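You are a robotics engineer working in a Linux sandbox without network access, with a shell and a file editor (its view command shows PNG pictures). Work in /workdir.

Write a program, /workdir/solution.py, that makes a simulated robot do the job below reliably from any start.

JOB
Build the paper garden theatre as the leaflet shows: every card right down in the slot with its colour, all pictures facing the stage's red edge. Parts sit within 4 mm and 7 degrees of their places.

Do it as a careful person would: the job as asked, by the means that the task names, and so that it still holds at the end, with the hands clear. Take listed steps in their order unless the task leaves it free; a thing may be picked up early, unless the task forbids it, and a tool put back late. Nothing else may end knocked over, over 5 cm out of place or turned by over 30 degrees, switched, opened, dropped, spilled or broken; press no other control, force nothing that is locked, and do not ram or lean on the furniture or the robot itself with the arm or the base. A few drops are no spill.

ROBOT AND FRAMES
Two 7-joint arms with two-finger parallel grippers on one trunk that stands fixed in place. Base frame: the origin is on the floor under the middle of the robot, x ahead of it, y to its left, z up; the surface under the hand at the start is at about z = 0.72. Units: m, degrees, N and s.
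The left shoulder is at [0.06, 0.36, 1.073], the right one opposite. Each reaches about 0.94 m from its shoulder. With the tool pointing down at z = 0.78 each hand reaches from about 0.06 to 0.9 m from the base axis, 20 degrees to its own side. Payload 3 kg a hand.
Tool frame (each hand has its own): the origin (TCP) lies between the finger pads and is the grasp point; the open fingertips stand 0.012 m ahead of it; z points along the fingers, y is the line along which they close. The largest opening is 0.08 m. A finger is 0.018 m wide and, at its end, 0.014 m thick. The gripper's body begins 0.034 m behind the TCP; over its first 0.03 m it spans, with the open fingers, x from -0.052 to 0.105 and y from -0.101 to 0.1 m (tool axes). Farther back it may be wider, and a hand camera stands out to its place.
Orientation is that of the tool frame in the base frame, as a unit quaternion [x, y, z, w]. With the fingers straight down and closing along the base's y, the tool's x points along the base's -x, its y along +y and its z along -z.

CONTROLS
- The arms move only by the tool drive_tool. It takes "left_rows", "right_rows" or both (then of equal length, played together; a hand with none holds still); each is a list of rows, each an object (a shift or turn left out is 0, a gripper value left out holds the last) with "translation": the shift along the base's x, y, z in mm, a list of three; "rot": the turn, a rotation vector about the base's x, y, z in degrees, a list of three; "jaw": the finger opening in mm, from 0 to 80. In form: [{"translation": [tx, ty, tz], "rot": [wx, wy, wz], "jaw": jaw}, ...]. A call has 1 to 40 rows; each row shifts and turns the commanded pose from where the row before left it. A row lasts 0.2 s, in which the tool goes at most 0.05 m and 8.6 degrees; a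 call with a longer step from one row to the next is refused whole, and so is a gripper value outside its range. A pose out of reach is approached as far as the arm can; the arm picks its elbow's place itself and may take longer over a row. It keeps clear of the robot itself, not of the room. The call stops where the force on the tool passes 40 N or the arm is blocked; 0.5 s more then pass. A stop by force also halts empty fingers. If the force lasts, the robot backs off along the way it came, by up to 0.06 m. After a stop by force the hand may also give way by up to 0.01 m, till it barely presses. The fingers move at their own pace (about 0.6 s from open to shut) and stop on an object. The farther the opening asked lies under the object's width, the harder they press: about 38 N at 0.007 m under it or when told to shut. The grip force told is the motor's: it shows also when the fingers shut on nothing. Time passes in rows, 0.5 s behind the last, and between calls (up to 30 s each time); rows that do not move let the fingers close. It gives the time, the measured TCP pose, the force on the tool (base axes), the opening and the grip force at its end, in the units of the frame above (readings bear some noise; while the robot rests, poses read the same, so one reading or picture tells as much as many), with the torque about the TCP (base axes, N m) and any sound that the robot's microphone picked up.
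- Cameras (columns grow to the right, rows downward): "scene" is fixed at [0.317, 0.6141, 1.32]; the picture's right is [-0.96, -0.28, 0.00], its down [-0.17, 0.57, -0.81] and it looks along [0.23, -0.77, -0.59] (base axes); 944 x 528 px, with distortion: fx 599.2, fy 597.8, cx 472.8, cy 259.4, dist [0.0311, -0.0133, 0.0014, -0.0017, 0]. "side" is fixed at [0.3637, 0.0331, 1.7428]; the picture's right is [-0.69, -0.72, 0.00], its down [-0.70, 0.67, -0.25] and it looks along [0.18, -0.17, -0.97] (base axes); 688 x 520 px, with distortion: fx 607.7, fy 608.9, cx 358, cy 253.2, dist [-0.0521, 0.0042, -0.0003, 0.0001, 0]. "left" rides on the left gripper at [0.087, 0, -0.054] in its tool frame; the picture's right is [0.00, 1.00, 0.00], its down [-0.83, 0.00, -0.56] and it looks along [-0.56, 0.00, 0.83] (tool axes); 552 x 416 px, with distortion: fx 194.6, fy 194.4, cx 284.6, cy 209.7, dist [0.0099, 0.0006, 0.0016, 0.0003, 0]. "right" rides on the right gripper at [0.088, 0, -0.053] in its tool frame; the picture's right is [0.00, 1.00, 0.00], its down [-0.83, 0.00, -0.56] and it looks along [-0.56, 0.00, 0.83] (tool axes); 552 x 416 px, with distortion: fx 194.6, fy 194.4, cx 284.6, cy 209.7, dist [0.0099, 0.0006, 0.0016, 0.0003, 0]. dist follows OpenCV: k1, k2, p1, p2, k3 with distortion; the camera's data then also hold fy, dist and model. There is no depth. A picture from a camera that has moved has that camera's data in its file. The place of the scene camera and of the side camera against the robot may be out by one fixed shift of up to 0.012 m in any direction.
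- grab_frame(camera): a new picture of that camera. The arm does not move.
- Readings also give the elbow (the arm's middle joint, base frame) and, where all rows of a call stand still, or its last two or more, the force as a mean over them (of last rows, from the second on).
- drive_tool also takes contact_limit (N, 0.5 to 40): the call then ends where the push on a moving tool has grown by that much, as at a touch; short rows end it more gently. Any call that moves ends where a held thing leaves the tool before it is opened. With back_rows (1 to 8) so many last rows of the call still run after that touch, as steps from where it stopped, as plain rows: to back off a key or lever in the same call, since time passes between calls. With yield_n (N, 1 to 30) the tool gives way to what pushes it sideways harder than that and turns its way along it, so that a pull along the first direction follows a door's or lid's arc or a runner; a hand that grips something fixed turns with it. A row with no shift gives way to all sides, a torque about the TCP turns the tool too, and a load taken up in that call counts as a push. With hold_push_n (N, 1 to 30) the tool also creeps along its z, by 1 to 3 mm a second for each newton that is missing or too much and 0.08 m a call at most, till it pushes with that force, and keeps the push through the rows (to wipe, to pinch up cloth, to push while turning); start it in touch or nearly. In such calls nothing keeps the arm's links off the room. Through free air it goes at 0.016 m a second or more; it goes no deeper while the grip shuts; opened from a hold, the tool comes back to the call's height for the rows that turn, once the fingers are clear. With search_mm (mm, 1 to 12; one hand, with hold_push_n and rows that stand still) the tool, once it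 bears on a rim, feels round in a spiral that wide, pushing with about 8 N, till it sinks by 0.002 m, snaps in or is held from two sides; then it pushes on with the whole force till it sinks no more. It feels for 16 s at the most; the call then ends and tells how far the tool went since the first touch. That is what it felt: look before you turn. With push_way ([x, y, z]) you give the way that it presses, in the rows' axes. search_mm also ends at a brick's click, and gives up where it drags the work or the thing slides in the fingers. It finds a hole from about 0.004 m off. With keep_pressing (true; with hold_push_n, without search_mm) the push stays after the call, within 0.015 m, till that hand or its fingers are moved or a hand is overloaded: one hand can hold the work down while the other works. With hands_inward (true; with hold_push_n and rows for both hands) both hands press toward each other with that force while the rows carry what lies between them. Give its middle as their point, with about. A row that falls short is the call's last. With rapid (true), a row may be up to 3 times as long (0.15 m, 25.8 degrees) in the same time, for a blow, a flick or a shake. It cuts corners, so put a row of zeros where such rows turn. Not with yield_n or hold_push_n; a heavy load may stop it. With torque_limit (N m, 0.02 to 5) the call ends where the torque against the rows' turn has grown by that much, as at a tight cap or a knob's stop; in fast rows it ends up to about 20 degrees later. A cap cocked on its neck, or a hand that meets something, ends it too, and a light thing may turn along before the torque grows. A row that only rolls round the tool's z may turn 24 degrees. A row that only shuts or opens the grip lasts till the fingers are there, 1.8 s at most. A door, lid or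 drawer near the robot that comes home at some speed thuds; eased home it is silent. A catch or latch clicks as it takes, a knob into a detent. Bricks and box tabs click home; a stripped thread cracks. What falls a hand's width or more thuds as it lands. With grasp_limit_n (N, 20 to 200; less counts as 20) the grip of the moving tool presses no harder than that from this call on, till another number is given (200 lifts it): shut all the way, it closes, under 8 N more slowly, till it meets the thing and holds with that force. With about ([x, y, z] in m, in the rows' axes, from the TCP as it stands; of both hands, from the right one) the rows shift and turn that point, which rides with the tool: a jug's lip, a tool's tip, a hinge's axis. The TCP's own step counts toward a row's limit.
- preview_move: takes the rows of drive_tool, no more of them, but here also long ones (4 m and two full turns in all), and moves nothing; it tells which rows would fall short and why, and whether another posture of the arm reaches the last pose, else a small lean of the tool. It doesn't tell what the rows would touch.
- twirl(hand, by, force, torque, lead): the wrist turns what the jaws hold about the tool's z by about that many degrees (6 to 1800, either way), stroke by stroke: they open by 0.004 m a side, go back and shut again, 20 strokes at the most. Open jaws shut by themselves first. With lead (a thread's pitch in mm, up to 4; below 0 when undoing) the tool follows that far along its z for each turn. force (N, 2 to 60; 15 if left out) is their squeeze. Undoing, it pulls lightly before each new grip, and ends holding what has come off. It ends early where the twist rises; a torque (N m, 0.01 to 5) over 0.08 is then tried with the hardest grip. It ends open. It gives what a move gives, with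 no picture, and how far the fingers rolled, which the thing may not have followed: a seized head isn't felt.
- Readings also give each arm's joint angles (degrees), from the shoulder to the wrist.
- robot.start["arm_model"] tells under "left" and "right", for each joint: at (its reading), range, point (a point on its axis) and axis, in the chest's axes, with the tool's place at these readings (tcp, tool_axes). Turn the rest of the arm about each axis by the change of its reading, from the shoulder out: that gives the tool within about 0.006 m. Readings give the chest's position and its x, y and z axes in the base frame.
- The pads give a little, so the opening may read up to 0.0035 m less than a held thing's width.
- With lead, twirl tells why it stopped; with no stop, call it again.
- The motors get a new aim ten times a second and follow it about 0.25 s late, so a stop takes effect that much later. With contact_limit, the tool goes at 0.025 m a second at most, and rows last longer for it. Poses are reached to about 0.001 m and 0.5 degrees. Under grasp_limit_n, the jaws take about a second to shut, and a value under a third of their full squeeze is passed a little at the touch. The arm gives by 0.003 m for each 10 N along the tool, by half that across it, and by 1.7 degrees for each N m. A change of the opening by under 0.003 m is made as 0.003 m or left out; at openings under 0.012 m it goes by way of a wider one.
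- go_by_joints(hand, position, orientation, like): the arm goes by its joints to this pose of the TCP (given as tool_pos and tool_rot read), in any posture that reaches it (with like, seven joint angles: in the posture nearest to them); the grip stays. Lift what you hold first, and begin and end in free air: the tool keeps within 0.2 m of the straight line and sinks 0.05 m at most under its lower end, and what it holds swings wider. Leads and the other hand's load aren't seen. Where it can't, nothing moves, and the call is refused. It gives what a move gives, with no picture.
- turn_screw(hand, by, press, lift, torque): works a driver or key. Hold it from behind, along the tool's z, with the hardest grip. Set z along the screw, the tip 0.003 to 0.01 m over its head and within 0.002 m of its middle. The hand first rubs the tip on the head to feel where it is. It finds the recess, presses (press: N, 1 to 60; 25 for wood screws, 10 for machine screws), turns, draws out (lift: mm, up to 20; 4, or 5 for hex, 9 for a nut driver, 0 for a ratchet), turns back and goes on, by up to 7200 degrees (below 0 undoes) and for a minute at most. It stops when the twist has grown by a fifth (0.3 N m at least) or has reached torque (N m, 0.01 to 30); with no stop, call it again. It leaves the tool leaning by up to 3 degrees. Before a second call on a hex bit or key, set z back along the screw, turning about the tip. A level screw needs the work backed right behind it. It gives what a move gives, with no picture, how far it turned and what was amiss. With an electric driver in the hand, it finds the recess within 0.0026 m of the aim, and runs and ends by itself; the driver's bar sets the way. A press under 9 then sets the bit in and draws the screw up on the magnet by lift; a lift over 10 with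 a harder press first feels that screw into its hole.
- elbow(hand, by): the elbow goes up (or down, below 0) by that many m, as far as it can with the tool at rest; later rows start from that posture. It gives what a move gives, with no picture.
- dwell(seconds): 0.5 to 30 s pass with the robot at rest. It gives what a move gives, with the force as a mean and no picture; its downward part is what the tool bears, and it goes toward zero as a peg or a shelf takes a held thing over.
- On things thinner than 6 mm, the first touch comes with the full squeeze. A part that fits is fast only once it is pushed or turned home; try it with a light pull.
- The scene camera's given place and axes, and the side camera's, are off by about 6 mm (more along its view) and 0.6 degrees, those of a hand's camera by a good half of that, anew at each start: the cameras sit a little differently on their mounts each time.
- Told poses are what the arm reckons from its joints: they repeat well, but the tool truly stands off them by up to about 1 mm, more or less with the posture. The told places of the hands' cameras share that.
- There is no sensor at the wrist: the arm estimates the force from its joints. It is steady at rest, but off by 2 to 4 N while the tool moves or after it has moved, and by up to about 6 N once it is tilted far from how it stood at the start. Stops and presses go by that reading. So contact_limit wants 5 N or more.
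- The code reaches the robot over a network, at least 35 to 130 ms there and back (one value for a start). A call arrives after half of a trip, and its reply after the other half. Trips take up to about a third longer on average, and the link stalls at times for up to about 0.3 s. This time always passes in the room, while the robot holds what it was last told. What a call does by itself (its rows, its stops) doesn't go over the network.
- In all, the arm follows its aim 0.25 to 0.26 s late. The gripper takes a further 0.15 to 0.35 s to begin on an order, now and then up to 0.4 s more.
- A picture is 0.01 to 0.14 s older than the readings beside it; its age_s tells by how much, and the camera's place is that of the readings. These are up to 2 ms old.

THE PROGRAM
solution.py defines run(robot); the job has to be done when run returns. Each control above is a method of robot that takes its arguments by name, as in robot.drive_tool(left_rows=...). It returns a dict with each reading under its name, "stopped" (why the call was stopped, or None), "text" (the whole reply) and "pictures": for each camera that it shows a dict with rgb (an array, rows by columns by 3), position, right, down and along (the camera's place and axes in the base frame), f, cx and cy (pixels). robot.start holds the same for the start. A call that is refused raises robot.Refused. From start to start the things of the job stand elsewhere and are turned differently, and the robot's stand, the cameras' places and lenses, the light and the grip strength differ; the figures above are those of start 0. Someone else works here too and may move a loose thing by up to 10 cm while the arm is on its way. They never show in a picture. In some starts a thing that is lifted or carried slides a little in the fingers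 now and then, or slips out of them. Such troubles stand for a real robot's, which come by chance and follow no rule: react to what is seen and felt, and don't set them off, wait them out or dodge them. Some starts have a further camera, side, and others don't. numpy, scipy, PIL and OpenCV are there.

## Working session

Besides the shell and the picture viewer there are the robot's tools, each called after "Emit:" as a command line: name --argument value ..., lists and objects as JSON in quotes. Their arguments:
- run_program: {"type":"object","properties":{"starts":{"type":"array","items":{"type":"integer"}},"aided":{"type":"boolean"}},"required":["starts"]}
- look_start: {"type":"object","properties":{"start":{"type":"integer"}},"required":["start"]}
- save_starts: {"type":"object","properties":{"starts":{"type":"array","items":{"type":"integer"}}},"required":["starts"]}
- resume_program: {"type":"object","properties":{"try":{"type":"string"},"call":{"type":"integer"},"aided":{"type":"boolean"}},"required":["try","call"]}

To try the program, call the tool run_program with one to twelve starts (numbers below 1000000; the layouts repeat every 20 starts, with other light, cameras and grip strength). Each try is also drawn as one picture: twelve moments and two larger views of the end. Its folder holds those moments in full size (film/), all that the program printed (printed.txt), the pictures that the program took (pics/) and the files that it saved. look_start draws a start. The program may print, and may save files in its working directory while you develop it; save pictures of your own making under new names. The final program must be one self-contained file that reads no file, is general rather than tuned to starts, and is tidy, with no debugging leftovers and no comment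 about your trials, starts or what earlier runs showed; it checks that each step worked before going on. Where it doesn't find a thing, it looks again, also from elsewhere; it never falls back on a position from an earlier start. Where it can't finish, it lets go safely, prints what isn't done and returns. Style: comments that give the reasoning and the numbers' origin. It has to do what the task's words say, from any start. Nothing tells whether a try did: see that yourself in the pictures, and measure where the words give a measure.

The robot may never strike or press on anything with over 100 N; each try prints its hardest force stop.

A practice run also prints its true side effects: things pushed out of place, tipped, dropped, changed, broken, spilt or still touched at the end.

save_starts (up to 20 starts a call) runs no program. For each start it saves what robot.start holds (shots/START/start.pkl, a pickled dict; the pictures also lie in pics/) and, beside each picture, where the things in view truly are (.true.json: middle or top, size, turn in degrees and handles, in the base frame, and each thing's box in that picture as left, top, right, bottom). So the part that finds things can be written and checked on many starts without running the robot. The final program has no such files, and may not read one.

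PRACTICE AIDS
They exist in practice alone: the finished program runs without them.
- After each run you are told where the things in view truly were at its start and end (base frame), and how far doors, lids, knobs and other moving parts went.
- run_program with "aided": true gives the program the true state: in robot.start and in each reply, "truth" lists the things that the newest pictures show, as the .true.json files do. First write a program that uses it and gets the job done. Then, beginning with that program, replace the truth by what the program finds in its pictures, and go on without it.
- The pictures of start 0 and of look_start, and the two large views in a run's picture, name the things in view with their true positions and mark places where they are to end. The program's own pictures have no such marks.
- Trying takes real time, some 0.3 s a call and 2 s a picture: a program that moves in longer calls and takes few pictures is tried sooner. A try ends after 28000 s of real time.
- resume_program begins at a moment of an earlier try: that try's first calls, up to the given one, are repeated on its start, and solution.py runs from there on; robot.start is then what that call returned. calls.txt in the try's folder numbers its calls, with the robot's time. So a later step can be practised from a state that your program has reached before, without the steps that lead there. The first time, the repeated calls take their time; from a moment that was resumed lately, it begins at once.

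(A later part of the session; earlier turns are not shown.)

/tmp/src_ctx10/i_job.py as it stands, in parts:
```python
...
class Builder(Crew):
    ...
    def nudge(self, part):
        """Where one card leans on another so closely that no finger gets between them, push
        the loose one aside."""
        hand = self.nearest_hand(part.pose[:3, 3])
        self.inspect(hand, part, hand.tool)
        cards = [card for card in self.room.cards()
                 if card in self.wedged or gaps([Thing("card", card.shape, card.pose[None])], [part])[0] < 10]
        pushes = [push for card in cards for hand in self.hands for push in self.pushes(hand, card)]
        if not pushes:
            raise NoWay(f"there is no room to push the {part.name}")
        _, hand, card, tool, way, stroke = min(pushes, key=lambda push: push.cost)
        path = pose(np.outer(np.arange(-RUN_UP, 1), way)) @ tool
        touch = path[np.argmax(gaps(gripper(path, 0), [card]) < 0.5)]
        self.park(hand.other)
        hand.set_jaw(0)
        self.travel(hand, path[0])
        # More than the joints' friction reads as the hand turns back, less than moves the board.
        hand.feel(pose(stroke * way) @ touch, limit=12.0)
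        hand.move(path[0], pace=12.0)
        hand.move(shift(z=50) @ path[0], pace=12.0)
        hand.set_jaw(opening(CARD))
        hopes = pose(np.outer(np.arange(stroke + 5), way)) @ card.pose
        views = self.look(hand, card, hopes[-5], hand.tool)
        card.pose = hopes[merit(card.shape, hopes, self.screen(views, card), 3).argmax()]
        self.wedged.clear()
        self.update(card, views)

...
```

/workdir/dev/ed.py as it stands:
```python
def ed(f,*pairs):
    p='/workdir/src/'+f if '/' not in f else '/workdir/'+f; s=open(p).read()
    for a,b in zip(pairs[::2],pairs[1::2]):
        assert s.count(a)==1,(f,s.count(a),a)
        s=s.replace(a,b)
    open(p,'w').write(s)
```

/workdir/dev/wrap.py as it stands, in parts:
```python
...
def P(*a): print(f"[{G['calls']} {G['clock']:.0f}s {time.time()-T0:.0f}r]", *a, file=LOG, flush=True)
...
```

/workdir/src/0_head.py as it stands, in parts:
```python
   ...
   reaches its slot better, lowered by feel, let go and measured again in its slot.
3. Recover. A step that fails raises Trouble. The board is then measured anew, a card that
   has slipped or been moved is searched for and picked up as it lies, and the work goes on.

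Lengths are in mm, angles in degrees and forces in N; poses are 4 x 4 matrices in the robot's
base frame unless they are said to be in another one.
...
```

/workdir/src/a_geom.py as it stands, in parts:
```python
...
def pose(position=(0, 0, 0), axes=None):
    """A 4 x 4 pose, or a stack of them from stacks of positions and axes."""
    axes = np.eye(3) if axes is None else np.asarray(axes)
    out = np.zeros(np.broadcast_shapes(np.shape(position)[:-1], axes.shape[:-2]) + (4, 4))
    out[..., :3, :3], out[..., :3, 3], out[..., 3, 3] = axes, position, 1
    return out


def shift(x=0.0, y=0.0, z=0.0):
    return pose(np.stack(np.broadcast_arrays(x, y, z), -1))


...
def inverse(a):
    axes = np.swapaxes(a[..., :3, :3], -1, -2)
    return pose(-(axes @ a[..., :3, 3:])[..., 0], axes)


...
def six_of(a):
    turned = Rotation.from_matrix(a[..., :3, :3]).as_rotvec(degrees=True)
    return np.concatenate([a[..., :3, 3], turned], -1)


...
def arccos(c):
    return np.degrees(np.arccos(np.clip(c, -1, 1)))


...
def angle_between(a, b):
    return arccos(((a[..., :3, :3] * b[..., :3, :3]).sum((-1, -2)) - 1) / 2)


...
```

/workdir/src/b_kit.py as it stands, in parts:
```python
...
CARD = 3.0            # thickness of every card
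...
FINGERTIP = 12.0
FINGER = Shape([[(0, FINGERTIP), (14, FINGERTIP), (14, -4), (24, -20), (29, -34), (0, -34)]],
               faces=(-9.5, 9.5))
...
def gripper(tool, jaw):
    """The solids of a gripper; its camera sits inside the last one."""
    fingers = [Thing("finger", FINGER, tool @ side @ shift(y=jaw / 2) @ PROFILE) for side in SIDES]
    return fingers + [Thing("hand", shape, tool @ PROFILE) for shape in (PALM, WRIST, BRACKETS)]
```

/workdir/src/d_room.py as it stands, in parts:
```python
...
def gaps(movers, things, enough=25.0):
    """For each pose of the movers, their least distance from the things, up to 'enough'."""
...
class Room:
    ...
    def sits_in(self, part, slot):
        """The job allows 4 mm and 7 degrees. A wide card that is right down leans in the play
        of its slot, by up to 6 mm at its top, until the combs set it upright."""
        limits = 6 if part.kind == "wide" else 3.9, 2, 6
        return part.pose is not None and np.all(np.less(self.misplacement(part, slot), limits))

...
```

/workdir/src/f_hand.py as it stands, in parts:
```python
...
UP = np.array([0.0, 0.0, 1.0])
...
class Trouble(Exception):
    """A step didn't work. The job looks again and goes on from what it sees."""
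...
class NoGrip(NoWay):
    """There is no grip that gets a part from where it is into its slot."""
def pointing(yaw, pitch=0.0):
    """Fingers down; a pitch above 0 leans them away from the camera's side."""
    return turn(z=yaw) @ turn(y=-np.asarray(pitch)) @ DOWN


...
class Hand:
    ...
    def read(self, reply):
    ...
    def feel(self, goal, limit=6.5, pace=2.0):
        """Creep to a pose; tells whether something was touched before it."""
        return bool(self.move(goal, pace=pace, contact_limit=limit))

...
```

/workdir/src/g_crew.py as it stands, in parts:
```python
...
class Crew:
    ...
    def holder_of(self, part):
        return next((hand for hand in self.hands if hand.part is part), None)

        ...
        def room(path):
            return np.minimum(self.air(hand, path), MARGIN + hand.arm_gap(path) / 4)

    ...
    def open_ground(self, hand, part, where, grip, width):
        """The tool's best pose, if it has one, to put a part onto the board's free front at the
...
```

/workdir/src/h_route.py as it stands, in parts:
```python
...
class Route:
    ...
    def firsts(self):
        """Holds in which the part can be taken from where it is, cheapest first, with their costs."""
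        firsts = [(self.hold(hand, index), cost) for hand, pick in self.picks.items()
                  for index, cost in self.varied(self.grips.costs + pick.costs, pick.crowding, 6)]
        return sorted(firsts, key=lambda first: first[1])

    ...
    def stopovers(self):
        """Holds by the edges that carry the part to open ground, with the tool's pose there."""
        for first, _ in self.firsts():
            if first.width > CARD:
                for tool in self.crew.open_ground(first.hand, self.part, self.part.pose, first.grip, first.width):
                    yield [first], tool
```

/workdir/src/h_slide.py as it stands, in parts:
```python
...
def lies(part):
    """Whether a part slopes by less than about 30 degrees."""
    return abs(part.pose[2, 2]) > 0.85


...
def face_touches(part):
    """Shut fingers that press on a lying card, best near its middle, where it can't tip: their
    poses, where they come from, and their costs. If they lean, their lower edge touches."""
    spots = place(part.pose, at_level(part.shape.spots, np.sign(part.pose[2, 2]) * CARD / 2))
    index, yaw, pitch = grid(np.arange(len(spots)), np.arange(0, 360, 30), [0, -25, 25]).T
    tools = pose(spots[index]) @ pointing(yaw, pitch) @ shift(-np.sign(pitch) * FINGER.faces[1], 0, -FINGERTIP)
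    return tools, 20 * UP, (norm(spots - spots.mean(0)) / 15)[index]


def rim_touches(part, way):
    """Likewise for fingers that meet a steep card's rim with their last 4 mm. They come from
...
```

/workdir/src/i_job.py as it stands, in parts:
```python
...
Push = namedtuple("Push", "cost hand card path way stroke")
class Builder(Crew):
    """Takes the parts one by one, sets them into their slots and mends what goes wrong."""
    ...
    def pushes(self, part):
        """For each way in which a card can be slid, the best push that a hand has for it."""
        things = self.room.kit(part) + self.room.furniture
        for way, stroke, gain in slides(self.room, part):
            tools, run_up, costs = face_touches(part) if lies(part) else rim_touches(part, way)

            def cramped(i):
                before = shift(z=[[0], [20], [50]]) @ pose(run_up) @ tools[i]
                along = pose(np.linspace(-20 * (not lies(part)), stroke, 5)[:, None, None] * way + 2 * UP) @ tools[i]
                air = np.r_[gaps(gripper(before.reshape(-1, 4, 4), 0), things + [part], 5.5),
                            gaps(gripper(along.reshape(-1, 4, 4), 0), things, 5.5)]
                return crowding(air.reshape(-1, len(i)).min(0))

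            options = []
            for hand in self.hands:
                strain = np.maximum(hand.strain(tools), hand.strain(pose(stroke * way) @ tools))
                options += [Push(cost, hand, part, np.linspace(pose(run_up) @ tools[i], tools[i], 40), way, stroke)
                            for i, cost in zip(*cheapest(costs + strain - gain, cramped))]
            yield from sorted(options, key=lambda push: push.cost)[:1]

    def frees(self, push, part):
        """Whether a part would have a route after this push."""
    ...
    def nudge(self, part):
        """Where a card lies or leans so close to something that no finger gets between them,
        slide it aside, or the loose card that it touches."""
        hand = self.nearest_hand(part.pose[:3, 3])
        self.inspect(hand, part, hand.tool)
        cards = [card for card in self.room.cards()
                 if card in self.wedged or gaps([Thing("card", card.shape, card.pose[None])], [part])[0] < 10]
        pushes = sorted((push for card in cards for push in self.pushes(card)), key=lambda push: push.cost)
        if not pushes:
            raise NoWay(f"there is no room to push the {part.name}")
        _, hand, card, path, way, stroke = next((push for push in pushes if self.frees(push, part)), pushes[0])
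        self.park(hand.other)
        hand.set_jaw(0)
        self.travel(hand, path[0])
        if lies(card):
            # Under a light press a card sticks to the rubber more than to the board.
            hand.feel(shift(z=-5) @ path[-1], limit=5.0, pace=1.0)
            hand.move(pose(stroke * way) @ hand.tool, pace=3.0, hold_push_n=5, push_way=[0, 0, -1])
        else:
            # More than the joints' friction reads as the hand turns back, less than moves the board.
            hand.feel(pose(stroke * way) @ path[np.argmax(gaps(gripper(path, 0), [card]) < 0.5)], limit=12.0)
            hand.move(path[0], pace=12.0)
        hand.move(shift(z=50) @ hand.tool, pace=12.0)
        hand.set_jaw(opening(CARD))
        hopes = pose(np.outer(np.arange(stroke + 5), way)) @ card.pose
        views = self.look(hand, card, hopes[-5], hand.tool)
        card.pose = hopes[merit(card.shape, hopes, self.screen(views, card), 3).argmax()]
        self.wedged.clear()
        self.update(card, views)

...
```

```bash
cd /workdir && python3 - <<'E'
exec(open('dev/ed.py').read())
ed('h_route.py','''        for first, _ in self.firsts():
            if first.width > CARD:
                for tool in self.crew.open_ground(first.hand, self.part, self.part.pose, first.grip, first.width):
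                    yield [first], tool
''','''        part = self.part
        for first, _ in self.firsts():
            if first.width > CARD:
                for tool in self.crew.open_ground(first.hand, part, part.pose, first.grip, first.width):
                    yield [first], tool
''')
ed('h_slide.py','''    tools = pose(spots[index]) @ pointing(yaw, pitch) @ shift(-np.sign(pitch) * FINGER.faces[1], 0, -FINGERTIP)
''','''    lowest = np.sign(pitch) * FINGER.faces[1]
    tools = pose(spots[index]) @ pointing(yaw, pitch) @ shift(-lowest, 0, -FINGERTIP)
''')
ed('i_job.py','''            tools, run_up, costs = face_touches(part) if lies(part) else rim_touches(part, way)

            def cramped(i):
                before = shift(z=[[0], [20], [50]]) @ pose(run_up) @ tools[i]
                along = pose(np.linspace(-20 * (not lies(part)), stroke, 5)[:, None, None] * way + 2 * UP) @ tools[i]
''','''            tools, run_up, costs = face_touches(part) if lies(part) else rim_touches(part, way)
            starts, marks = pose(run_up) @ tools, np.linspace(run_up @ way / 2, stroke, 5)

            def cramped(i):
                before = shift(z=[[0], [20], [50]]) @ starts[i]
                along = pose(marks[:, None, None] * way + 2 * UP) @ tools[i]
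''','''                options += [Push(cost, hand, part, np.linspace(pose(run_up) @ tools[i], tools[i], 40), way, stroke)
''','''                options += [Push(cost, hand, part, np.linspace(starts[i], tools[i], 40), way, stroke)
''','''            hand.feel(pose(stroke * way) @ path[np.argmax(gaps(gripper(path, 0), [card]) < 0.5)], limit=12.0)
''','''            touch = path[np.argmax(gaps(gripper(path, 0), [card]) < 0.5)]
            hand.feel(pose(stroke * way) @ touch, limit=12.0)
''')
ed('0_head.py','''3. Recover. A step that fails raises Trouble. The board is then measured anew, a card that
   has slipped or been moved is searched for and picked up as it lies, and the work goes on.
''','''3. Recover. A step that fails raises Trouble. The board is then measured anew, a card that
   has slipped or been moved is searched for and picked up as it lies, and the work goes on.
   Where it lies too cramped for that, it is first slid or carried to where there is room.
''')
E
awk 'length>110{print FILENAME": "FNR": "length}' src/*.py; cat dev/t55.py; cat dev/t34.py | head -20; ls runs | tail -20
```

```text
src/i_job.py: 96: 111
exec(open('dev/st.py').read())
for seed in map(int,sys.argv[1:]):
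    B,p,s=sample(seed); xy,yaw,up=p.how; out=[]
    for k in range(6):
        m=place(inverse(B.room.stage.pose)@p.pose,p.shape.middle); out.append(f'{m.round()} t{arccos(abs(p.pose[2,2])):.0f}')
        try: r=B.route(p,p.seat); out.append(f'OK{len(r.holds)} {[b.name for b in r.blockers]} w{r.holds[0].width:.0f}'); break
        except Trouble: pass
        pushes=sorted(B.pushes(p),key=lambda q:q.cost)
        if not pushes: out.append('STUCK'); break
        q=next((q for q in pushes if B.frees(q,p)),pushes[0]); xy=xy+q.way[:2]*q.stroke; out.append(f"n{len(pushes)}")
        W=settle(B,p,xy,yaw,up)
        if W is None: out.append('touch'); break
        p.pose=W
    print(seed,p.name,*out,flush=True)
exec(open('dev/h.py').read())
for s,n in ((181,28),(187,64),(187,33),(195,33),(195,31)):
    B,_,part,D=load(27,s,n)
    for hand in B.hands:
        t=time.time(); o=''
        for p in B.pushes(hand,part): o=f'{p.stroke} cost {p.cost:.1f} at {(inverse(part.pose)@p.tool)[:3,3]} z{p.tool[:3,2]} y{p.tool[:3,1]} way{p.way} strain {hand.strain(p.tool):.1f}'
        print(s,part.name,hand.name,o,f'{time.time()-t:.0f}s')
030_start394
030_start401
030_start416
031_start500
031_start523
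031_start544
031_start565
031_start589
031_start611
032_start101
032_start108
032_start112
032_start565
033_start100
033_start103
033_start107
033_start109
033_start114
034_start109
035_start109
```

```bash
cd /workdir && sed -n 96p src/i_job.py && python3 - <<'E'
exec(open('dev/ed.py').read())
ed('i_job.py','''        _, hand, card, path, way, stroke = next((push for push in pushes if self.frees(push, part)), pushes[0])
''','''        helpful = (push for push in pushes if self.frees(push, part))
        _, hand, card, path, way, stroke = next(helpful, pushes[0])
''')
E
cat > dev/salt_nudge.py <<'E'
SALT = 13; DROP_P = dict(figure=0.4, wide=0.4, comb=0.0, sign=0.0, backdrop=0.0); AGAIN = (); SKIP = ('comb', 'sign')
_r2, _n2 = Builder.route, Builder.nudge
def r2(self, part, slot):
    if part.slipped is not None and part.name not in G.setdefault('nudged', set()) and not self.holder_of(part) and not any(self.room.sits_in(part, s) for p in self.room.parts for s in (p.seat, p.holder) if s):
        G['nudged'].add(part.name); raise NoGrip('forced')
    return _r2(self, part, slot)
def n2(self, part):
    before = part.pose; P('NUDGE', part.name, six_of(inverse(self.room.stage.pose) @ before), arccos(abs(before[2, 2])))
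    try: _n2(self, part)
    except Trouble as t: P('NUDGE failed', t); raise
    P('NUDGED', part.name, (part.pose - before)[:3, 3], angle_between(part.pose, before))
Builder.route, Builder.nudge = r2, n2
E
awk 'length>110{print FILENAME": "FNR": "length}' src/*.py; dev/mk.sh dev/wrap.py dev/drop.py dev/salt_nudge.py
```

```text
        _, hand, card, path, way, stroke = next((push for push in pushes if self.frees(push, part)), pushes[0])
2637 solution.py
```

Emit:
run_program --starts '[120,103,107,114]' --aided true

```text
start 120: the program ran to its end; ended at 2342 s after 1249 calls; force stops 4, the hardest at 53 N; side effects: none; picture: runs/036_start120/film.png
truly, at the start (base frame, m): card rose middle [0.465, -0.26, 0.756], turned -90.0 degrees; card tulip middle [0.465, -0.328, 0.757], turned -90.0 degrees; card daisy middle [0.465, -0.396, 0.757], turned -90.0 degrees; card lupin middle [0.465, -0.464, 0.758], turned -90.0 degrees; card toadstool middle [0.54, -0.26, 0.75], turned -90.0 degrees; card bird middle [0.54, -0.328, 0.753], turned -90.0 degrees; card butterfly middle [0.54, -0.396, 0.756], turned -90.0 degrees; card watering can middle [0.54, -0.464, 0.747], turned -90.0 degrees; card clipped tree middle [0.615, -0.26, 0.758], turned -90.0 degrees; card gate middle [0.615, -0.328, 0.749], turned -90.0 degrees; card backdrop middle [0.692, 0.08, 0.782], turned -90.0 degrees; card arch middle [0.518, 0.08, 0.782], turned -90.0 degrees; card arch middle [0.634, 0.08, 0.782], turned -90.0 degrees; card arch middle [0.46, 0.08, 0.782], turned -90.0 degrees; card arch middle [0.576, 0.08, 0.782], turned -90.0 degrees; card comb middle [0.58, 0.195, 0.742], turned 0.0 degrees
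truly, at the end (base frame, m): card rose middle [0.566, -0.161, 0.76], turned -90.0 degrees; card tulip middle [0.596, -0.156, 0.761], turned -90.0 degrees; card daisy middle [0.596, -0.084, 0.761], turned -90.0 degrees; card lupin middle [0.625, -0.093, 0.762], turned -90.0 degrees; card toadstool middle [0.532, -0.075, 0.754], turned -90.0 degrees; card bird middle [0.656, -0.137, 0.757], turned -90.0 degrees; card butterfly middle [0.625, -0.146, 0.76], turned -90.0 degrees; card watering can middle [0.533, -0.171, 0.751], turned -90.0 degrees; card clipped tree middle [0.655, -0.104, 0.762], turned -90.0 degrees; card gate middle [0.566, -0.12, 0.753], turned -90.0 degrees; card backdrop middle [0.668, -0.12, 0.787], turned -90.0 degrees; card arch middle [0.641, -0.12, 0.786], turned -90.0 degrees; card arch middle [0.611, -0.12, 0.786], turned -90.0 degrees; card arch middle [0.58, -0.12, 0.786], turned -90.0 degrees; card arch middle [0.553, -0.12, 0.787], turned -90.0 degrees; card comb middle [0.58, 0.195, 0.742], turned 0.0 degrees
the bird slipped out of the right hand; looking again
forced; looking again
the butterfly slipped out of the right hand; looking again
the lupin slipped out of the right hand; looking again
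forced; looking again
the toadstool slipped out of the right hand; looking again
forced; looking again
the left hand met something on its way; looking again
the left hand met something on its way; looking again
the left hand met something on its way; looking again
the rose slipped out of the right hand; looking again
the yellow arch slipped out of the right hand; looking again
the pink arch slipped out of the right hand; looking again
Not done: right comb, left comb, sign

start 103: the program ran to its end; ended at 2394 s after 1289 calls; force stops 0; side effects: none; picture: runs/036_start103/film.png
truly, at the start (base frame, m): card rose middle [0.615, -0.31, 0.756], turned -90.0 degrees; card tulip middle [0.615, -0.378, 0.757], turned -90.0 degrees; card daisy middle [0.615, -0.446, 0.757], turned -90.0 degrees; card lupin middle [0.615, -0.514, 0.758], turned -90.0 degrees; card toadstool middle [0.69, -0.31, 0.75], turned -90.0 degrees; card bird middle [0.69, -0.378, 0.753], turned -90.0 degrees; card butterfly middle [0.69, -0.446, 0.756], turned -90.0 degrees; card watering can middle [0.69, -0.514, 0.747], turned -90.0 degrees; card clipped tree middle [0.765, -0.31, 0.758], turned -90.0 degrees; card gate middle [0.765, -0.378, 0.749], turned -90.0 degrees; card backdrop middle [0.842, 0.03, 0.782], turned -90.0 degrees; card arch middle [0.668, 0.03, 0.782], turned -90.0 degrees; card arch middle [0.784, 0.03, 0.782], turned -90.0 degrees; card arch middle [0.61, 0.03, 0.782], turned -90.0 degrees; card arch middle [0.726, 0.03, 0.782], turned -90.0 degrees; card comb middle [0.73, 0.145, 0.742], turned 0.0 degrees
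truly, at the end (base frame, m): card rose middle [0.715, -0.212, 0.76], turned -90.0 degrees; card tulip middle [0.745, -0.207, 0.761], turned -90.0 degrees; card daisy middle [0.745, -0.134, 0.761], turned -90.0 degrees; card lupin middle [0.612, -0.184, 0.727], turned -121.0 degrees; card toadstool middle [0.682, -0.126, 0.754], turned -90.0 degrees; card bird middle [0.805, -0.187, 0.757], turned -90.0 degrees; card butterfly middle [0.775, -0.197, 0.76], turned -90.0 degrees; card watering can middle [0.682, -0.22, 0.751], turned -90.0 degrees; card clipped tree middle [0.805, -0.154, 0.762], turned -90.0 degrees; card gate middle [0.715, -0.17, 0.753], turned -91.0 degrees; card backdrop middle [0.82, -0.171, 0.786], turned -90.0 degrees; card arch middle [0.79, -0.171, 0.786], turned -90.0 degrees; card arch middle [0.76, -0.171, 0.786], turned -90.0 degrees; card arch middle [0.73, -0.17, 0.786], turned -90.0 degrees; card arch middle [0.701, -0.171, 0.787], turned -90.0 degrees; card comb middle [0.73, 0.145, 0.742], turned 0.0 degrees
the lupin slipped out of the right hand; looking again
forced; looking again
the tulip slipped out of the right hand; looking again
forced; looking again
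there is no way to get the lupin from where it is into its slot; looking again
the gate doesn't go into its slot; looking again
the gate slipped out of the right hand; looking again
forced; looking again
the tulip had to be moved to where there is room for a better grip; looking again
the grip on the tulip is 0.0 mm wide, not 26.9; looking again
the lupin slipped out of the right hand; looking again
the purple arch slipped out of the right hand; looking again
forced; looking again
the purple arch is not quite where it was; looking again
the pink arch slipped out of the right hand; looking again
forced; looking again
Not done: lupin, right comb, left comb, sign

start 107: the program ran to its end; ended at 1786 s after 965 calls; force stops 0; side effects: none; picture: runs/036_start107/film.png
truly, at the start (base frame, m): card rose middle [0.415, -0.26, 0.756], turned -90.0 degrees; card tulip middle [0.415, -0.328, 0.757], turned -90.0 degrees; card daisy middle [0.415, -0.396, 0.757], turned -90.0 degrees; card lupin middle [0.415, -0.464, 0.758], turned -90.0 degrees; card toadstool middle [0.49, -0.26, 0.75], turned -90.0 degrees; card bird middle [0.49, -0.328, 0.753], turned -90.0 degrees; card butterfly middle [0.49, -0.396, 0.756], turned -90.0 degrees; card watering can middle [0.49, -0.464, 0.747], turned -90.0 degrees; card clipped tree middle [0.565, -0.26, 0.758], turned -90.0 degrees; card gate middle [0.565, -0.328, 0.749], turned -90.0 degrees; card backdrop middle [0.642, 0.08, 0.782], turned -90.0 degrees; card arch middle [0.468, 0.08, 0.782], turned -90.0 degrees; card arch middle [0.584, 0.08, 0.782], turned -90.0 degrees; card arch middle [0.41, 0.08, 0.782], turned -90.0 degrees; card arch middle [0.526, 0.08, 0.782], turned -90.0 degrees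; card comb middle [0.53, 0.195, 0.742], turned 0.0 degrees
truly, at the end (base frame, m): card rose middle [0.514, -0.162, 0.76], turned -90.0 degrees; card tulip middle [0.544, -0.156, 0.761], turned -90.0 degrees; card daisy middle [0.544, -0.085, 0.761], turned -90.0 degrees; card lupin middle [0.574, -0.094, 0.762], turned -90.0 degrees; card toadstool middle [0.481, -0.076, 0.754], turned -90.0 degrees; card bird middle [0.604, -0.137, 0.757], turned -90.0 degrees; card butterfly middle [0.574, -0.147, 0.76], turned -90.0 degrees; card watering can middle [0.481, -0.171, 0.751], turned -90.0 degrees; card clipped tree middle [0.604, -0.104, 0.762], turned -90.0 degrees; card gate middle [0.514, -0.121, 0.753], turned -90.0 degrees; card backdrop middle [0.619, -0.12, 0.786], turned -90.0 degrees; card arch middle [0.589, -0.121, 0.786], turned -90.0 degrees; card arch middle [0.561, -0.121, 0.787], turned -90.0 degrees; card arch middle [0.531, -0.121, 0.787], turned -90.0 degrees; card arch middle [0.499, -0.121, 0.786], turned -90.0 degrees; card comb middle [0.53, 0.195, 0.742], turned 0.0 degrees
the bird slipped out of the right hand; looking again
forced; looking again
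the bird doesn't go into its slot; looking again
the tulip slipped out of the right hand; looking again
forced; looking again
the left hand has no free way; looking again
the green arch slipped out of the right hand; looking again
the pink arch slipped out of the right hand; looking again
Not done: right comb, left comb, sign

start 114: the program ran to its end; ended at 3754 s after 1979 calls; force stops 0; side effects: none; picture: runs/036_start114/film.png
truly, at the start (base frame, m): card rose middle [0.415, -0.16, 0.756], turned -90.0 degrees; card tulip middle [0.415, -0.228, 0.757], turned -90.0 degrees; card daisy middle [0.415, -0.296, 0.757], turned -90.0 degrees; card lupin middle [0.415, -0.364, 0.758], turned -90.0 degrees; card toadstool middle [0.49, -0.16, 0.75], turned -90.0 degrees; card bird middle [0.49, -0.228, 0.753], turned -90.0 degrees; card butterfly middle [0.49, -0.296, 0.756], turned -90.0 degrees; card watering can middle [0.49, -0.364, 0.747], turned -90.0 degrees; card clipped tree middle [0.565, -0.16, 0.758], turned -90.0 degrees; card gate middle [0.565, -0.228, 0.749], turned -90.0 degrees; card backdrop middle [0.642, 0.18, 0.782], turned -90.0 degrees; card arch middle [0.468, 0.18, 0.782], turned -90.0 degrees; card arch middle [0.584, 0.18, 0.782], turned -90.0 degrees; card arch middle [0.41, 0.18, 0.782], turned -90.0 degrees; card arch middle [0.526, 0.18, 0.782], turned -90.0 degrees; card comb middle [0.53, 0.295, 0.742], turned 0.0 degrees
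truly, at the end (base frame, m): card rose middle [0.514, -0.062, 0.76], turned -90.0 degrees; card tulip middle [0.544, -0.057, 0.761], turned -90.0 degrees; card daisy middle [0.544, 0.016, 0.761], turned -90.0 degrees; card lupin middle [0.574, 0.007, 0.762], turned -90.0 degrees; card toadstool middle [0.481, 0.024, 0.754], turned -90.0 degrees; card bird middle [0.604, -0.037, 0.757], turned -90.0 degrees; card butterfly middle [0.574, -0.047, 0.76], turned -90.0 degrees; card watering can middle [0.481, -0.071, 0.751], turned -90.0 degrees; card clipped tree middle [0.604, -0.005, 0.762], turned -90.0 degrees; card gate middle [0.514, -0.021, 0.753], turned -90.0 degrees; card backdrop middle [0.619, -0.021, 0.786], turned -90.0 degrees; card arch middle [0.461, 0.166, 0.739], turned -90.0 degrees; card arch middle [0.559, -0.02, 0.786], turned -90.0 degrees; card arch middle [0.527, -0.021, 0.787], turned -90.0 degrees; card arch middle [0.499, -0.021, 0.786], turned -90.0 degrees; card comb middle [0.529, 0.295, 0.742], turned 0.0 degrees
the tree slipped out of the right hand; looking again
the lupin slipped out of the right hand; looking again
forced; looking again
the lupin is not where it was; looking again
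the tulip slipped out of the right hand; looking again
forced; looking again
the grip on the tulip is 12.9 mm wide, not 23.1; looking again
the tulip had to be moved to where there is room for a better grip; looking again
the daisy slipped out of the right hand; looking again
forced; looking again
the watering can slipped out of the right hand; looking again
forced; looking again
the green arch slipped out of the left hand; looking again
forced; looking again
the pink arch slipped out of the left hand; looking again
the pink arch doesn't go into its slot; looking again
the pink arch doesn't go into its slot; looking again
the pink arch doesn't go into its slot; looking again
the pink arch doesn't go into its slot; looking again
the pink arch doesn't go into its slot; looking again
the pink arch doesn't go into its slot; looking again
Not done: green arch, right comb, left comb, sign
```

```bash
cd /workdir; python3 dev/dig.py 36; grep -h NUDGE runs/036_*/log.txt | cut -c1-170
```

```text
== 6_start103
  CLEAR lupin daisy : Rr3 took INJ @277<slip> t78 @307<forced> Rr28 t90 Rr27>l3>r3
  CLEAR lupin tulip : Rr3 took INJ @381<slip> t77 @408<forced> @412<there is no way to get lupin> t90 Rr27>l3>r3 Rr26>l3>r3
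  HOME tulip None : Rr3 Rr3 took s19 @459<gate doesn't go into its slot> INJ @475<slip> t108 @503<forced> Rr61 t90 took s-1 @537<tulip had to be moved to where there is room for a better grip> Rl16>r3 m76:4 Rl27>r3 m78:5 @585<grip on tulip is 0.0 mm wide, not 26.9> Rl20>r3 m81:5 Rl16>r3 m83:5 took t65 took s1
  GIVEUP lupin : Rr27>l3>r3 t90 @671UNWT took @687STOP:slip @687<slip>
  HOME gate None : Rr32>l3 t108 took m117:3 m118:3 took s7 m120:4
  HOME backdrop None : Rl3>r3 m122:3 Rl3>r3 m124:3 took took s1
  HOME purple arch None : Rr3 took INJ @1012<slip> @1047UNWT t71 @1055<forced> m146:3 Rl20>r3 Rl20>r3 took t77 @1125UNWF @1126<purple arch is not quite where it was> Rl20>r3 took s1
  HOME pink arch None : Rr3 t2 took INJ @1193<slip> @1218UNWT m166:3 @1236<forced> Rr3 Rr3 took s1
  END 596 MB 540 cpu @1289<Not done: lupin, right comb, left comb, sign>
== 6_start107
  HOME bird None : Rr3 took INJ @150<slip> t19 @175<forced> Rr3 t22 Rr3 Rr3 took s13 @239<bird doesn't go into its slot> t45 Rr3 s1
  HOME tulip None : Rr3 Rr3 took INJ @395<slip> t90 @424<forced> m53:3 Rl24>r3>l3 Rl24>r3>l3 @456<left hand has no free way> Rl24>r3>l3 took t93 took t47 took s1
  HOME green arch None : Rr3 Rr3 m107:4 took INJ @742<slip> Rr3 Rr3 m114:4 took s0
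  HOME pink arch None : Rr3 took INJ @889<slip> Rr3 took s0 @962UNWF
  END 539 MB 351 cpu @965<Not done: right comb, left comb, sign>
== 6_start114
  HOME bird None : @112UNWT Rr3 took s0
  HOME tree None : Rr3 took INJ @187<slip> t1 Rr3
  HOME lupin None : Rr3 took INJ @270<slip> t90 @296<forced> Rr27>l3>r3 @323UNWT Rr28>l3>r3 took t125 took took s7 m45N:40 m46N:40 @441<lupin is not where it was> t103 Rr3>l3 took t30 took s1
  CLEAR tulip rose : Rr3 took INJ @552<slip> @575UNWT t28 @588<forced> Rr3 m65N:18 t100 Rr23>l3>r3 @659<grip on tulip is 12.9 mm wide, not 23.1> Rl23>r3>l3 t90 Rr61
  HOME tulip None : Rr61 t90 Rr61 took s0 @741<tulip had to be moved to where there is room for a better grip> Rl27>r3 took t46 took s0
  HOME daisy None : Rr3 took INJ @836<slip> @856UNWT @870UNWT t15 m100N:118 @917<forced> Rr3 t25 Rr3 took s1
  HOME watering can None : Rr3 Rr3 took INJ @1003<slip> @1027<forced> Rr3 took s0
  HOME rose None : Rr3 @1114UNWT took s1
  CLEAR green arch pink arch : Rl3 took INJ @1230<slip> t72 @1257<forced> Rl35>r3
  GIVEUP green arch : Rl3 took INJ @1283<slip> t1 Rl3 took s11 s11 s11 s11 s11 s11 s11 @1367<pink arch doesn't go into its slot> t45 Rl3 s12 s11 s12 s12 s12 s12 s12 @1427<pink arch doesn't go into its slot> Rl3>r3>l3 t90 took took s12 s12 s12 s12 s12 s12 s12 @1533<pink arch doesn't go into its slot> Rl3 s12 s12 s12 s12 s12 s12 s12 @1593<pink arch doesn't go into its slot> Rl3>r3>l3 t70 took took s12 s12 s12 s12 s12 s12 s12 @1711<pink arch
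  HOME purple arch None : Rl3 t2 Rl3 took s0 @1856UNWT t3
  HOME pink arch None : @1909UNWT Rl3 took s0
  END 480 MB 873 cpu @1979<Not done: green arch, right comb, left comb, sign>
== 6_start120
  HOME bird None : Rr3 took INJ @164<slip> t19 @192<forced> @216UNWT Rr3 t21 Rr3 took s1
  HOME butterfly None : Rr3 took INJ @335<slip> @378UNWT @391UNWF Rr3 took s1
  HOME lupin None : Rr3 took INJ @462<slip> @494<forced> Rr3 m51N:19 t80 Rr3>l3>r3 took t35 took t64 took s0 t1
  HOME toadstool None : Rr3 took INJ @732<slip> @765<forced> Rr3 m88N:12 t74 Rr3>l3>r3 took t35 took t64 @860STOP:force @861STOP:force @862<left hand met something on its way> @865STOP:force @866<left hand met something on its way> @869STOP:force @870<left hand met something on its way> t45 Rr3 s1
  HOME rose None : Rr3 took INJ @915<slip> Rr3
  HOME yellow arch None : Rr3 took INJ @1058<slip> @1084UNWT Rr3 took s1
  HOME pink arch None : Rr3 took INJ @1177<slip> t1 Rr3 took s1 t3
  END 538 MB 542 cpu @1249<Not done: right comb, left comb, sign>
[307 523s 635r] NUDGE lupin [ -81.1 -205.8  -14.4  120.7 -122.3  -12.7] 11.440240954779414
[325 564s 673r] NUDGED lupin [-2.1 -4.2 -0.5] 24.684310550563172
[412 738s 882r] NUDGE lupin [ -83.2 -210.   -14.8  148.5 -101.7    0. ] 0.1384267669979344
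[433 778s 912r] NUDGED lupin [ 0.   1.6 -0.9] 0.013634398307856392
[1055 1932s 2102r] NUDGE purple arch [-138.9  185.5  -15.6   14.6  -15.3  -91.6] 18.915395706844727
[1075 1986s 2157r] NUDGED purple arch [ 0.1 -1.4  0.5] 0.6861135575439825
[1236 2294s 2438r] NUDGE pink arch [-32.8 199.9 -14.2  69.3 -69.3 -69.3] 89.9506767234687
[1242 2306s 2445r] NUDGE failed there is no room to push the pink arch
[175 348s 409r] NUDGE bird [ -14.3 -119.3  -17.2   54.8  -56.4  -78.1] 71.41412504670903
[210 410s 448r] NUDGED bird [1.1 0.2 1.1] 7.867137707383785
[424 782s 921r] NUDGE tulip [-117.6 -176.5  -15.7  115.8 -137.8    0. ] 0.12320171047501983
[446 835s 970r] NUDGED tulip [-33.    4.4   0.8] 0.4822989388350892
[296 544s 646r] NUDGE lupin [-129.6 -319.3  -14.8   -0.    -0.   -90. ] 0.028998507455997337
[328 611s 701r] NUDGED lupin [ 3.3  4.7 -0.3] 0.008991244597926848
[588 1113s 1191r] NUDGE tulip [ -95.7 -145.   -16.6   51.3  -45.   -77.3] 62.41511747416118
[613 1157s 1215r] NUDGE failed the tulip is not where it was
[917 1828s 1871r] NUDGE daisy [ -83.3 -120.5  -16.5   55.8  -61.3  -79.7] 74.80738240239907
[947 1890s 1906r] NUDGED daisy [-1.2  1.   1.6] 15.317701553910046
[1027 2031s 2071r] NUDGE watering can [ -73.3 -233.5  -16.8   69.3  -69.3  -69.3] 89.93904091854131
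[1032 2039s 2076r] NUDGE failed there is no room to push the watering can
[1257 2409s 2487r] NUDGE green arch [ -41.1  187.5  -16.1  117.5 -117.5  -18.7] 18.147207674727284
[1261 2415s 2504r] NUDGE failed there is no room to push the green arch
[192 363s 450r] NUDGE bird [ -13.6 -116.1  -17.1   54.8  -55.7  -78.6] 70.8328551239325
[245 460s 505r] NUDGED bird [0.5 0.3 1. ] 5.294852097164728
[494 938s 1012r] NUDGE lupin [-125.5 -301.   -17.4   69.3  -69.3  -69.3] 89.92970794325235
[516 973s 1033r] NUDGE failed the lupin is not where it was
[765 1418s 1509r] NUDGE toadstool [-74.9 -34.4  -0.6  69.3 -69.3 -69.3] 89.90656199471016
[784 1451s 1532r] NUDGE failed the toadstool is not where it was
```

```bash
cd /workdir && for x in "103 412 433" "114 296 328" "107 424 446" "103 1055 1075"; do set -- $x; echo == $x; awk -v a=$2 -v b=$3 '$1>=a && $1<=b {print $1,$2,$3,$4,$5,$6,"F",$18,$19,$20}' runs/036_start$1/joints.txt | tail -12 | head -9; awk -v a=$2 -v b=$3 '{n=substr($1,2)+0} n>=a && n<=b' runs/036_start$1/log.txt | cut -c1-210 | grep -v "route\|elbow"; done
```

```text
== 103 412 433
420 d r 608.0 -354.0 778.0 F -0.4 0.6 0.6
421 d r 669.0 -365.0 770.0 F 0.4 0.6 -0.8
422 d r 669.0 -365.0 753.0 F 0.5 1.4 2.4
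423 d r 669.0 -342.0 745.0 F 0.1 -0.9 -1.1
424 d r 668.0 -342.0 796.0 F 1.9 0.1 -0.7
425 d r 668.0 -342.0 795.0 F 1.9 0.1 -0.8
426 d r 668.0 -342.0 805.0 F -0.2 1.6 -0.9
427 d r 578.0 -352.0 805.0 F 1.3 1.1 -1.2
428 d r 579.0 -352.0 786.0 F 0.4 1.6 1.4
[412 738s 876r]   register 52 True [759.87, -168.16, 743.22, 0.14, 0.01, 0.24] [-0.2, -0.0, 0.5, 0.0, 0.0, 0.0] e0.80
[412 738s 882r] PRINT there is no way to get the lupin from where it is into its slot; looking again
[412 738s 882r] NUDGE lupin [ -83.2 -210.   -14.8  148.5 -101.7    0. ] 0.1384267669979344
[418 751s 888r]   measure 54 lupin [-1.4 -0.6  0.9  0.  -0.  -0. ] e0.65 c0.73 v0.98 [1.03, 0.89] err [ 1.1  2.2 -0. ] true yaw -69.0 tilt 90 z [0.726, 0.729]
[422 766s 901r] STOP right stopped in row 19 (right hand): the force on the tool changed by as much as was asked; the comm None [ 668.6 -365.2  753.1] [0.5, 1.4, 2.4] 0.0
[433 778s 912r]   measure 56 tulip [ -0.9   0.8  -0.7 -12.9   0.5   3.9] e0.71 c0.57 v0.98 [0.96, 0.98] err [0.4 1.7 0.7] true yaw -87.0 tilt 90 z [0.726, 0.729]
[433 778s 912r] NUDGED lupin [ 0.   1.6 -0.9] 0.013634398307856392
== 114 296 328
316 d r 455.0 -267.0 790.0 F -0.4 0.4 -1.4
317 e r 455.0 -267.0 791.0 F -0.4 -2.7 -0.4
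318 d r 490.0 -290.0 879.0 F 1.0 -0.3 0.4
319 d r 505.0 -337.0 984.0 F -0.2 -1.0 0.0
320 d r 487.0 -390.0 1083.0 F 1.3 -2.3 -1.1
321 d r 481.0 -404.0 1078.0 F 0.4 -1.1 0.0
322 d r 477.0 -418.0 1076.0 F 0.6 -0.5 -1.1
323 d r 475.0 -433.0 1075.0 F 0.3 -0.9 0.0
324 d r 467.0 -379.0 984.0 F 0.2 -2.9 -0.7
[296 544s 646r]   measure 32 lupin [ 0.1  0.3  0.1 -0.2  0.3  0.2] e0.75 c0.67 v0.87 [1.0, 0.89, 1.01, 0.69, 1.0, 0.97, 1.0, 1.04] err [-0.3 -0.2  1. ] true yaw -90.0 tilt 90 z [0.726, 0.729]
[296 544s 646r] PRINT forced; looking again
[296 544s 646r] NUDGE lupin [-129.6 -319.3  -14.8   -0.    -0.   -90. ] 0.028998507455997337
[302 553s 652r]   measure 33 lupin [-0.1  0.3 -0.3 -0.   0.   0. ] e0.74 c0.69 v0.99 [1.08, 1.02] err [ 0.  -0.1  0.7] true yaw -90.0 tilt 90 z [0.726, 0.729]
[309 584s 683r] STOP right stopped in row 22 (right hand): the force on the tool changed by as much as was asked; the comm None [ 463.3 -343.8  741.4] [-0.5, 1.0, 2.7] 0.0
[323 604s 697r] UNWIND right True [-139.6   36.3  134.2  143.5  -30.    61.6   23.9]
[328 611s 701r]   measure 35 lupin [-0.3  0.5  0.   0.   0.  -0. ] e0.74 c0.72 v1.00 [1.03, 1.1] err [0.  0.5 0.7] true yaw -91.0 tilt 90 z [0.726, 0.729]
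[328 611s 701r] NUDGED lupin [ 3.3  4.7 -0.3] 0.008991244597926848
== 107 424 446
433 d r 452.0 -321.0 806.0 F -1.0 0.3 -1.2
434 d r 435.0 -296.0 806.0 F -2.7 0.4 -0.5
435 d r 435.0 -297.0 766.0 F -3.7 -1.0 1.3
436 d r 436.0 -296.0 744.0 F -1.6 0.8 0.2
437 d r 388.0 -289.0 744.0 F -1.4 1.0 -0.2
438 d r 387.0 -288.0 792.0 F -2.5 -0.9 -0.7
439 d r 387.0 -288.0 792.0 F -2.2 -0.7 -0.5
440 d r 386.0 -358.0 792.0 F -2.1 2.4 0.0
441 d r 436.0 -308.0 780.0 F -1.9 -1.6 -0.9
[424 782s 921r]   measure 52 tulip [ 0.5 -0.4  2.4 -1.9  6.4  0.3] e0.51 c0.74 v0.82 [0.79, 0.56, 0.84, 0.67, 0.78, 0.57, 0.76, 0.71] err [0.6 0.2 1.5] true yaw -100.0 tilt 90 z [0.726, 0.729]
[424 782s 921r] PRINT forced; looking again
[424 782s 921r] NUDGE tulip [-117.6 -176.5  -15.7  115.8 -137.8    0. ] 0.12320171047501983
[430 791s 927r]   measure 53 tulip [ 0.4 -0.4 -1.  -0.   0.  -0.1] e0.60 c0.74 v0.98 [0.94, 0.9] err [ 1.  -0.3  2.6] true yaw -100.0 tilt 90 z [0.726, 0.729]
[436 818s 952r] STOP right stopped in row 25 (right hand): the force on the tool changed by as much as was asked; the comm None [ 435.6 -296.5  743.5] [-1.6, 0.8, 0.2] 0.0
[446 835s 970r]   measure 55 tulip [ 0.9 -0.3  0.2  0.  -0.   0.6] e0.58 c0.74 v1.00 [0.88, 0.94] err [ 0.6 -0.2  2.4] true yaw -101.0 tilt 90 z [0.726, 0.729]
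[446 835s 970r] NUDGED tulip [-33.    4.4   0.8] 0.4822989388350892
== 103 1055 1075
1062 d r 421.0 -451.0 1070.0 F -0.2 -0.3 -0.1
1063 d r 666.0 -49.0 819.0 F -1.3 0.9 0.7
1064 d r 665.0 -49.0 780.0 F 1.1 0.1 -0.1
1065 d r 666.0 -49.0 760.0 F -0.2 -0.9 3.3
1066 d r 664.0 -100.0 755.0 F -1.4 5.7 3.2
1067 d r 664.0 -102.0 803.0 F 0.7 2.2 -0.3
1068 d r 664.0 -102.0 803.0 F 0.8 2.2 0.0
1069 d r 664.0 -102.0 853.0 F 0.5 0.6 -0.8
1070 d r 715.0 -40.0 867.0 F -0.2 -0.8 -0.7
[1055 1932s 2102r]   measure 145 purple arch [ 0.4  0.4 -1.7  0.9  0.4  0.6] e0.79 c0.64 v0.56 [0.72, 0.73, 0.7, 0.33, 0.5, 0.75, 0.84, 0.88] err [-0.5  1.7  0.1] true yaw -92.0 tilt 71 z [0.726, 0.766]
[1055 1932s 2102r] PRINT forced; looking again
[1055 1932s 2102r] NUDGE purple arch [-138.9  185.5  -15.6   14.6  -15.3  -91.6] 18.915395706844727
[1060 1944s 2109r]   measure 146 purple arch [ 0.9  2.6  2.   0.4  0.2 -0.2] e0.84 c0.65 v0.98 [1.13, 1.04] err [1.1 0.5 3.2] true yaw -92.0 tilt 71 z [0.726, 0.766]
[1065 1972s 2135r] STOP right stopped in row 22 (right hand): the force on the tool changed by as much as was asked; the comm None [665.7 -48.9 760.4] [-0.2, -0.9, 3.3] 0.0
[1075 1986s 2157r]   measure 148 purple arch [ 0.5 -2.2 -1.6  0.3 -0.2  0.3] e0.81 c0.65 v0.97 [1.11, 0.94] err [-0.6  1.4  1.2] true yaw -92.0 tilt 71 z [0.726, 0.767]
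[1075 1986s 2157r] NUDGED purple arch [ 0.1 -1.4  0.5] 0.6861135575439825
```

```bash
cd /workdir && awk '{n=substr($1,2)+0} n>=835 && n<=885' runs/036_start120/log.txt | cut -c1-260 | grep -v "elbow"; awk '$1>=850 && $1<=872 {print $1,$2,$3,$4,$5,$6,"F",$18,$19,$20}' runs/036_start120/joints.txt
```

```text
[844 1583s 1671r]   took toadstool jaw 2.6 [ 0.3  0.   0.1  0.   0.1 -0. ] [38.1, 13.2, 0.0, 128.3, 91.6, 39.4, -129.3] err [-0.4 -0.8 -0. ] true yaw -91.0 tilt 35 z [0.929, 0.986]
[851 1595s 1687r]   measure 97 toadstool [ 1.3  0.2 -1.2  1.9 -1.5  2.5] e0.64 c0.59 v0.82 [0.9, 0.65] err [ 0.5  0.8 -0.4] true yaw -91.0 tilt 64 z [0.889, 0.938]
[853 1597s 1692r]   measure 98 toadstool [-1.   0.2  0.9 -0.7  0.7 -2.6] e0.63 c0.56 v0.82 [0.89, 0.69, 0.27] err [-0.1  0.7 -0.3] true yaw -91.0 tilt 64 z [0.889, 0.938]
[860 1611s 1710r] STOP left stopped in row 5 (left hand): the force on the tool passed its limit at 50 N (the readings are  None [481.1 -42.6 923.7] [-5.4, 5.2, 4.3] 0.0144
[861 1613s 1712r] STOP left stopped in row 2 (left hand): the force on the tool passed its limit at 43 N (the readings are  None [480.  -39.6 940.5] [-2.0, -1.1, -1.4] 0.0144
[862 1615s 1716r]   TRAVEL the left hand met something on its way [481.1 -42.6 923.7 115.1 114.6 -23.5] [ 420.  450. 1070.    0.  180.    0.] [481.  -43.5 932.3 114.7 113.3 -24.6] [47.7, 12.6, -5.3, 128.4, 42.2, 28.8, -83.5] [-6.   3.  17.9] clock: 1614.6 left
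[862 1615s 1716r] PRINT the left hand met something on its way; looking again
[864 1618s 1721r]   TRAVEL the left hand met something on its way [481.  -43.5 932.3 114.7 113.3 -24.6] [ 567.1  -42.9 1115.2  114.7  113.3  -24.6] [481.9 -43.7 941.2 114.2 113.1 -24.2] [47.6, 11.6, -5.2, 128.5, 41.1, 28.9, -82.5] [ 0.7  5.7 -7.9] clock: 1617.
[865 1619s 1724r] STOP left stopped in row 2 (left hand): the force on the tool passed its limit at 53 N (the readings are  None [480.7 -40.5 954.4] [1.5, -0.6, -0.9] 0.015
[866 1620s 1726r]   TRAVEL the left hand met something on its way [481.9 -43.7 941.2 114.2 113.1 -24.2] [ 420.  450. 1070.    0.  180.    0.] [482.6 -43.4 947.6 113.7 112.5 -24.4] [46.3, 10.8, -4.0, 128.8, 41.5, 28.8, -82.9] [-4.5  3.7 15. ] clock: 1620.0 left
[866 1620s 1726r] PRINT the left hand met something on its way; looking again
[868 1622s 1731r]   TRAVEL the left hand met something on its way [482.6 -43.4 947.6 113.7 112.5 -24.4] [ 567.9  -43.1 1116.8  113.7  112.5  -24.4] [482.7 -43.1 957.1 113.6 112.8 -24.1] [46.2, 9.7, -4.0, 128.8, 39.5, 29.7, -80.8] [  1.    3.9 -11.5] clock: 162
[869 1624s 1734r] STOP left stopped in row 2 (left hand): the force on the tool passed its limit at 49 N (the readings are  None [482.5 -40.1 969.7] [-2.9, 1.4, 2.0] 0.0147
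[870 1625s 1736r]   TRAVEL the left hand met something on its way [482.7 -43.1 957.1 113.6 112.8 -24.1] [ 420.  450. 1070.    0.  180.    0.] [483.3 -42.9 964.  113.  112.2 -24.5] [45.2, 8.9, -3.1, 129.1, 40.2, 29.5, -81.5] [-1.   3.3 16.1] clock: 1624.8 left_
[870 1625s 1736r] PRINT the left hand met something on its way; looking again
[872 1627s 1741r]   TRAVEL the left hand met something on its way [483.3 -42.9 964.  113.  112.2 -24.5] [ 568.4  -43.2 1117.8  113.   112.2  -24.5] [483.6 -42.8 972.9 113.  111.7 -24.5] [44.8, 7.9, -3.0, 129.0, 39.2, 30.1, -80.8] [ 1.9  7.5 -6.6] clock: 1627.4
[883 1648s 1780r]   measure 105 toadstool [ 0.3 -0.3 -0.1 -0.6 -1.3 -0.2] e0.74 c0.63 v0.65 [0.89, 1.04] err [-0.1 -1.2 -0.3] true yaw -178.0 tilt 45 z [0.852, 0.889]
[884 1653s 1788r] route toadstool right(6,39) z[-0. -1.  0.] w3 k0 T0 106 blockers [] 0cpu
850 d r 583.0 -156.0 972.0 F -2.6 2.3 1.0
852 d r 484.0 -134.0 946.0 F -1.5 1.4 -0.1
854 d r 486.0 -130.0 943.0 F -1.3 0.6 0.1
855 d r 486.0 -90.0 923.0 F -2.6 0.6 1.2
856 d r 485.0 -85.0 921.0 F -1.6 1.0 1.3
857 d r 485.0 -85.0 921.0 F -1.1 1.7 1.2
858 d r 486.0 -85.0 921.0 F -0.9 1.6 1.0
859 d l 483.0 -56.0 909.0 F -10.1 -1.4 2.5
860 d l 481.0 -43.0 924.0 F -5.4 5.2 4.3
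861 d l 480.0 -40.0 940.0 F -2.0 -1.1 -1.4
862 d l 481.0 -44.0 932.0 F -6.0 3.0 17.9
863 d l 480.0 -41.0 949.0 F 4.7 1.9 -26.6
864 d l 482.0 -44.0 941.0 F 0.7 5.7 -7.9
865 d l 481.0 -40.0 954.0 F 1.5 -0.6 -0.9
866 d l 483.0 -43.0 948.0 F -4.5 3.7 15.0
867 d l 482.0 -42.0 964.0 F 5.8 1.9 -28.4
868 d l 483.0 -43.0 957.0 F 1.0 3.9 -11.5
869 d l 482.0 -40.0 970.0 F -2.9 1.4 2.0
870 d l 483.0 -43.0 964.0 F -1.0 3.3 16.1
871 d l 482.0 -41.0 981.0 F 6.9 3.6 -26.7
872 d l 484.0 -43.0 973.0 F 1.9 7.5 -6.6
```

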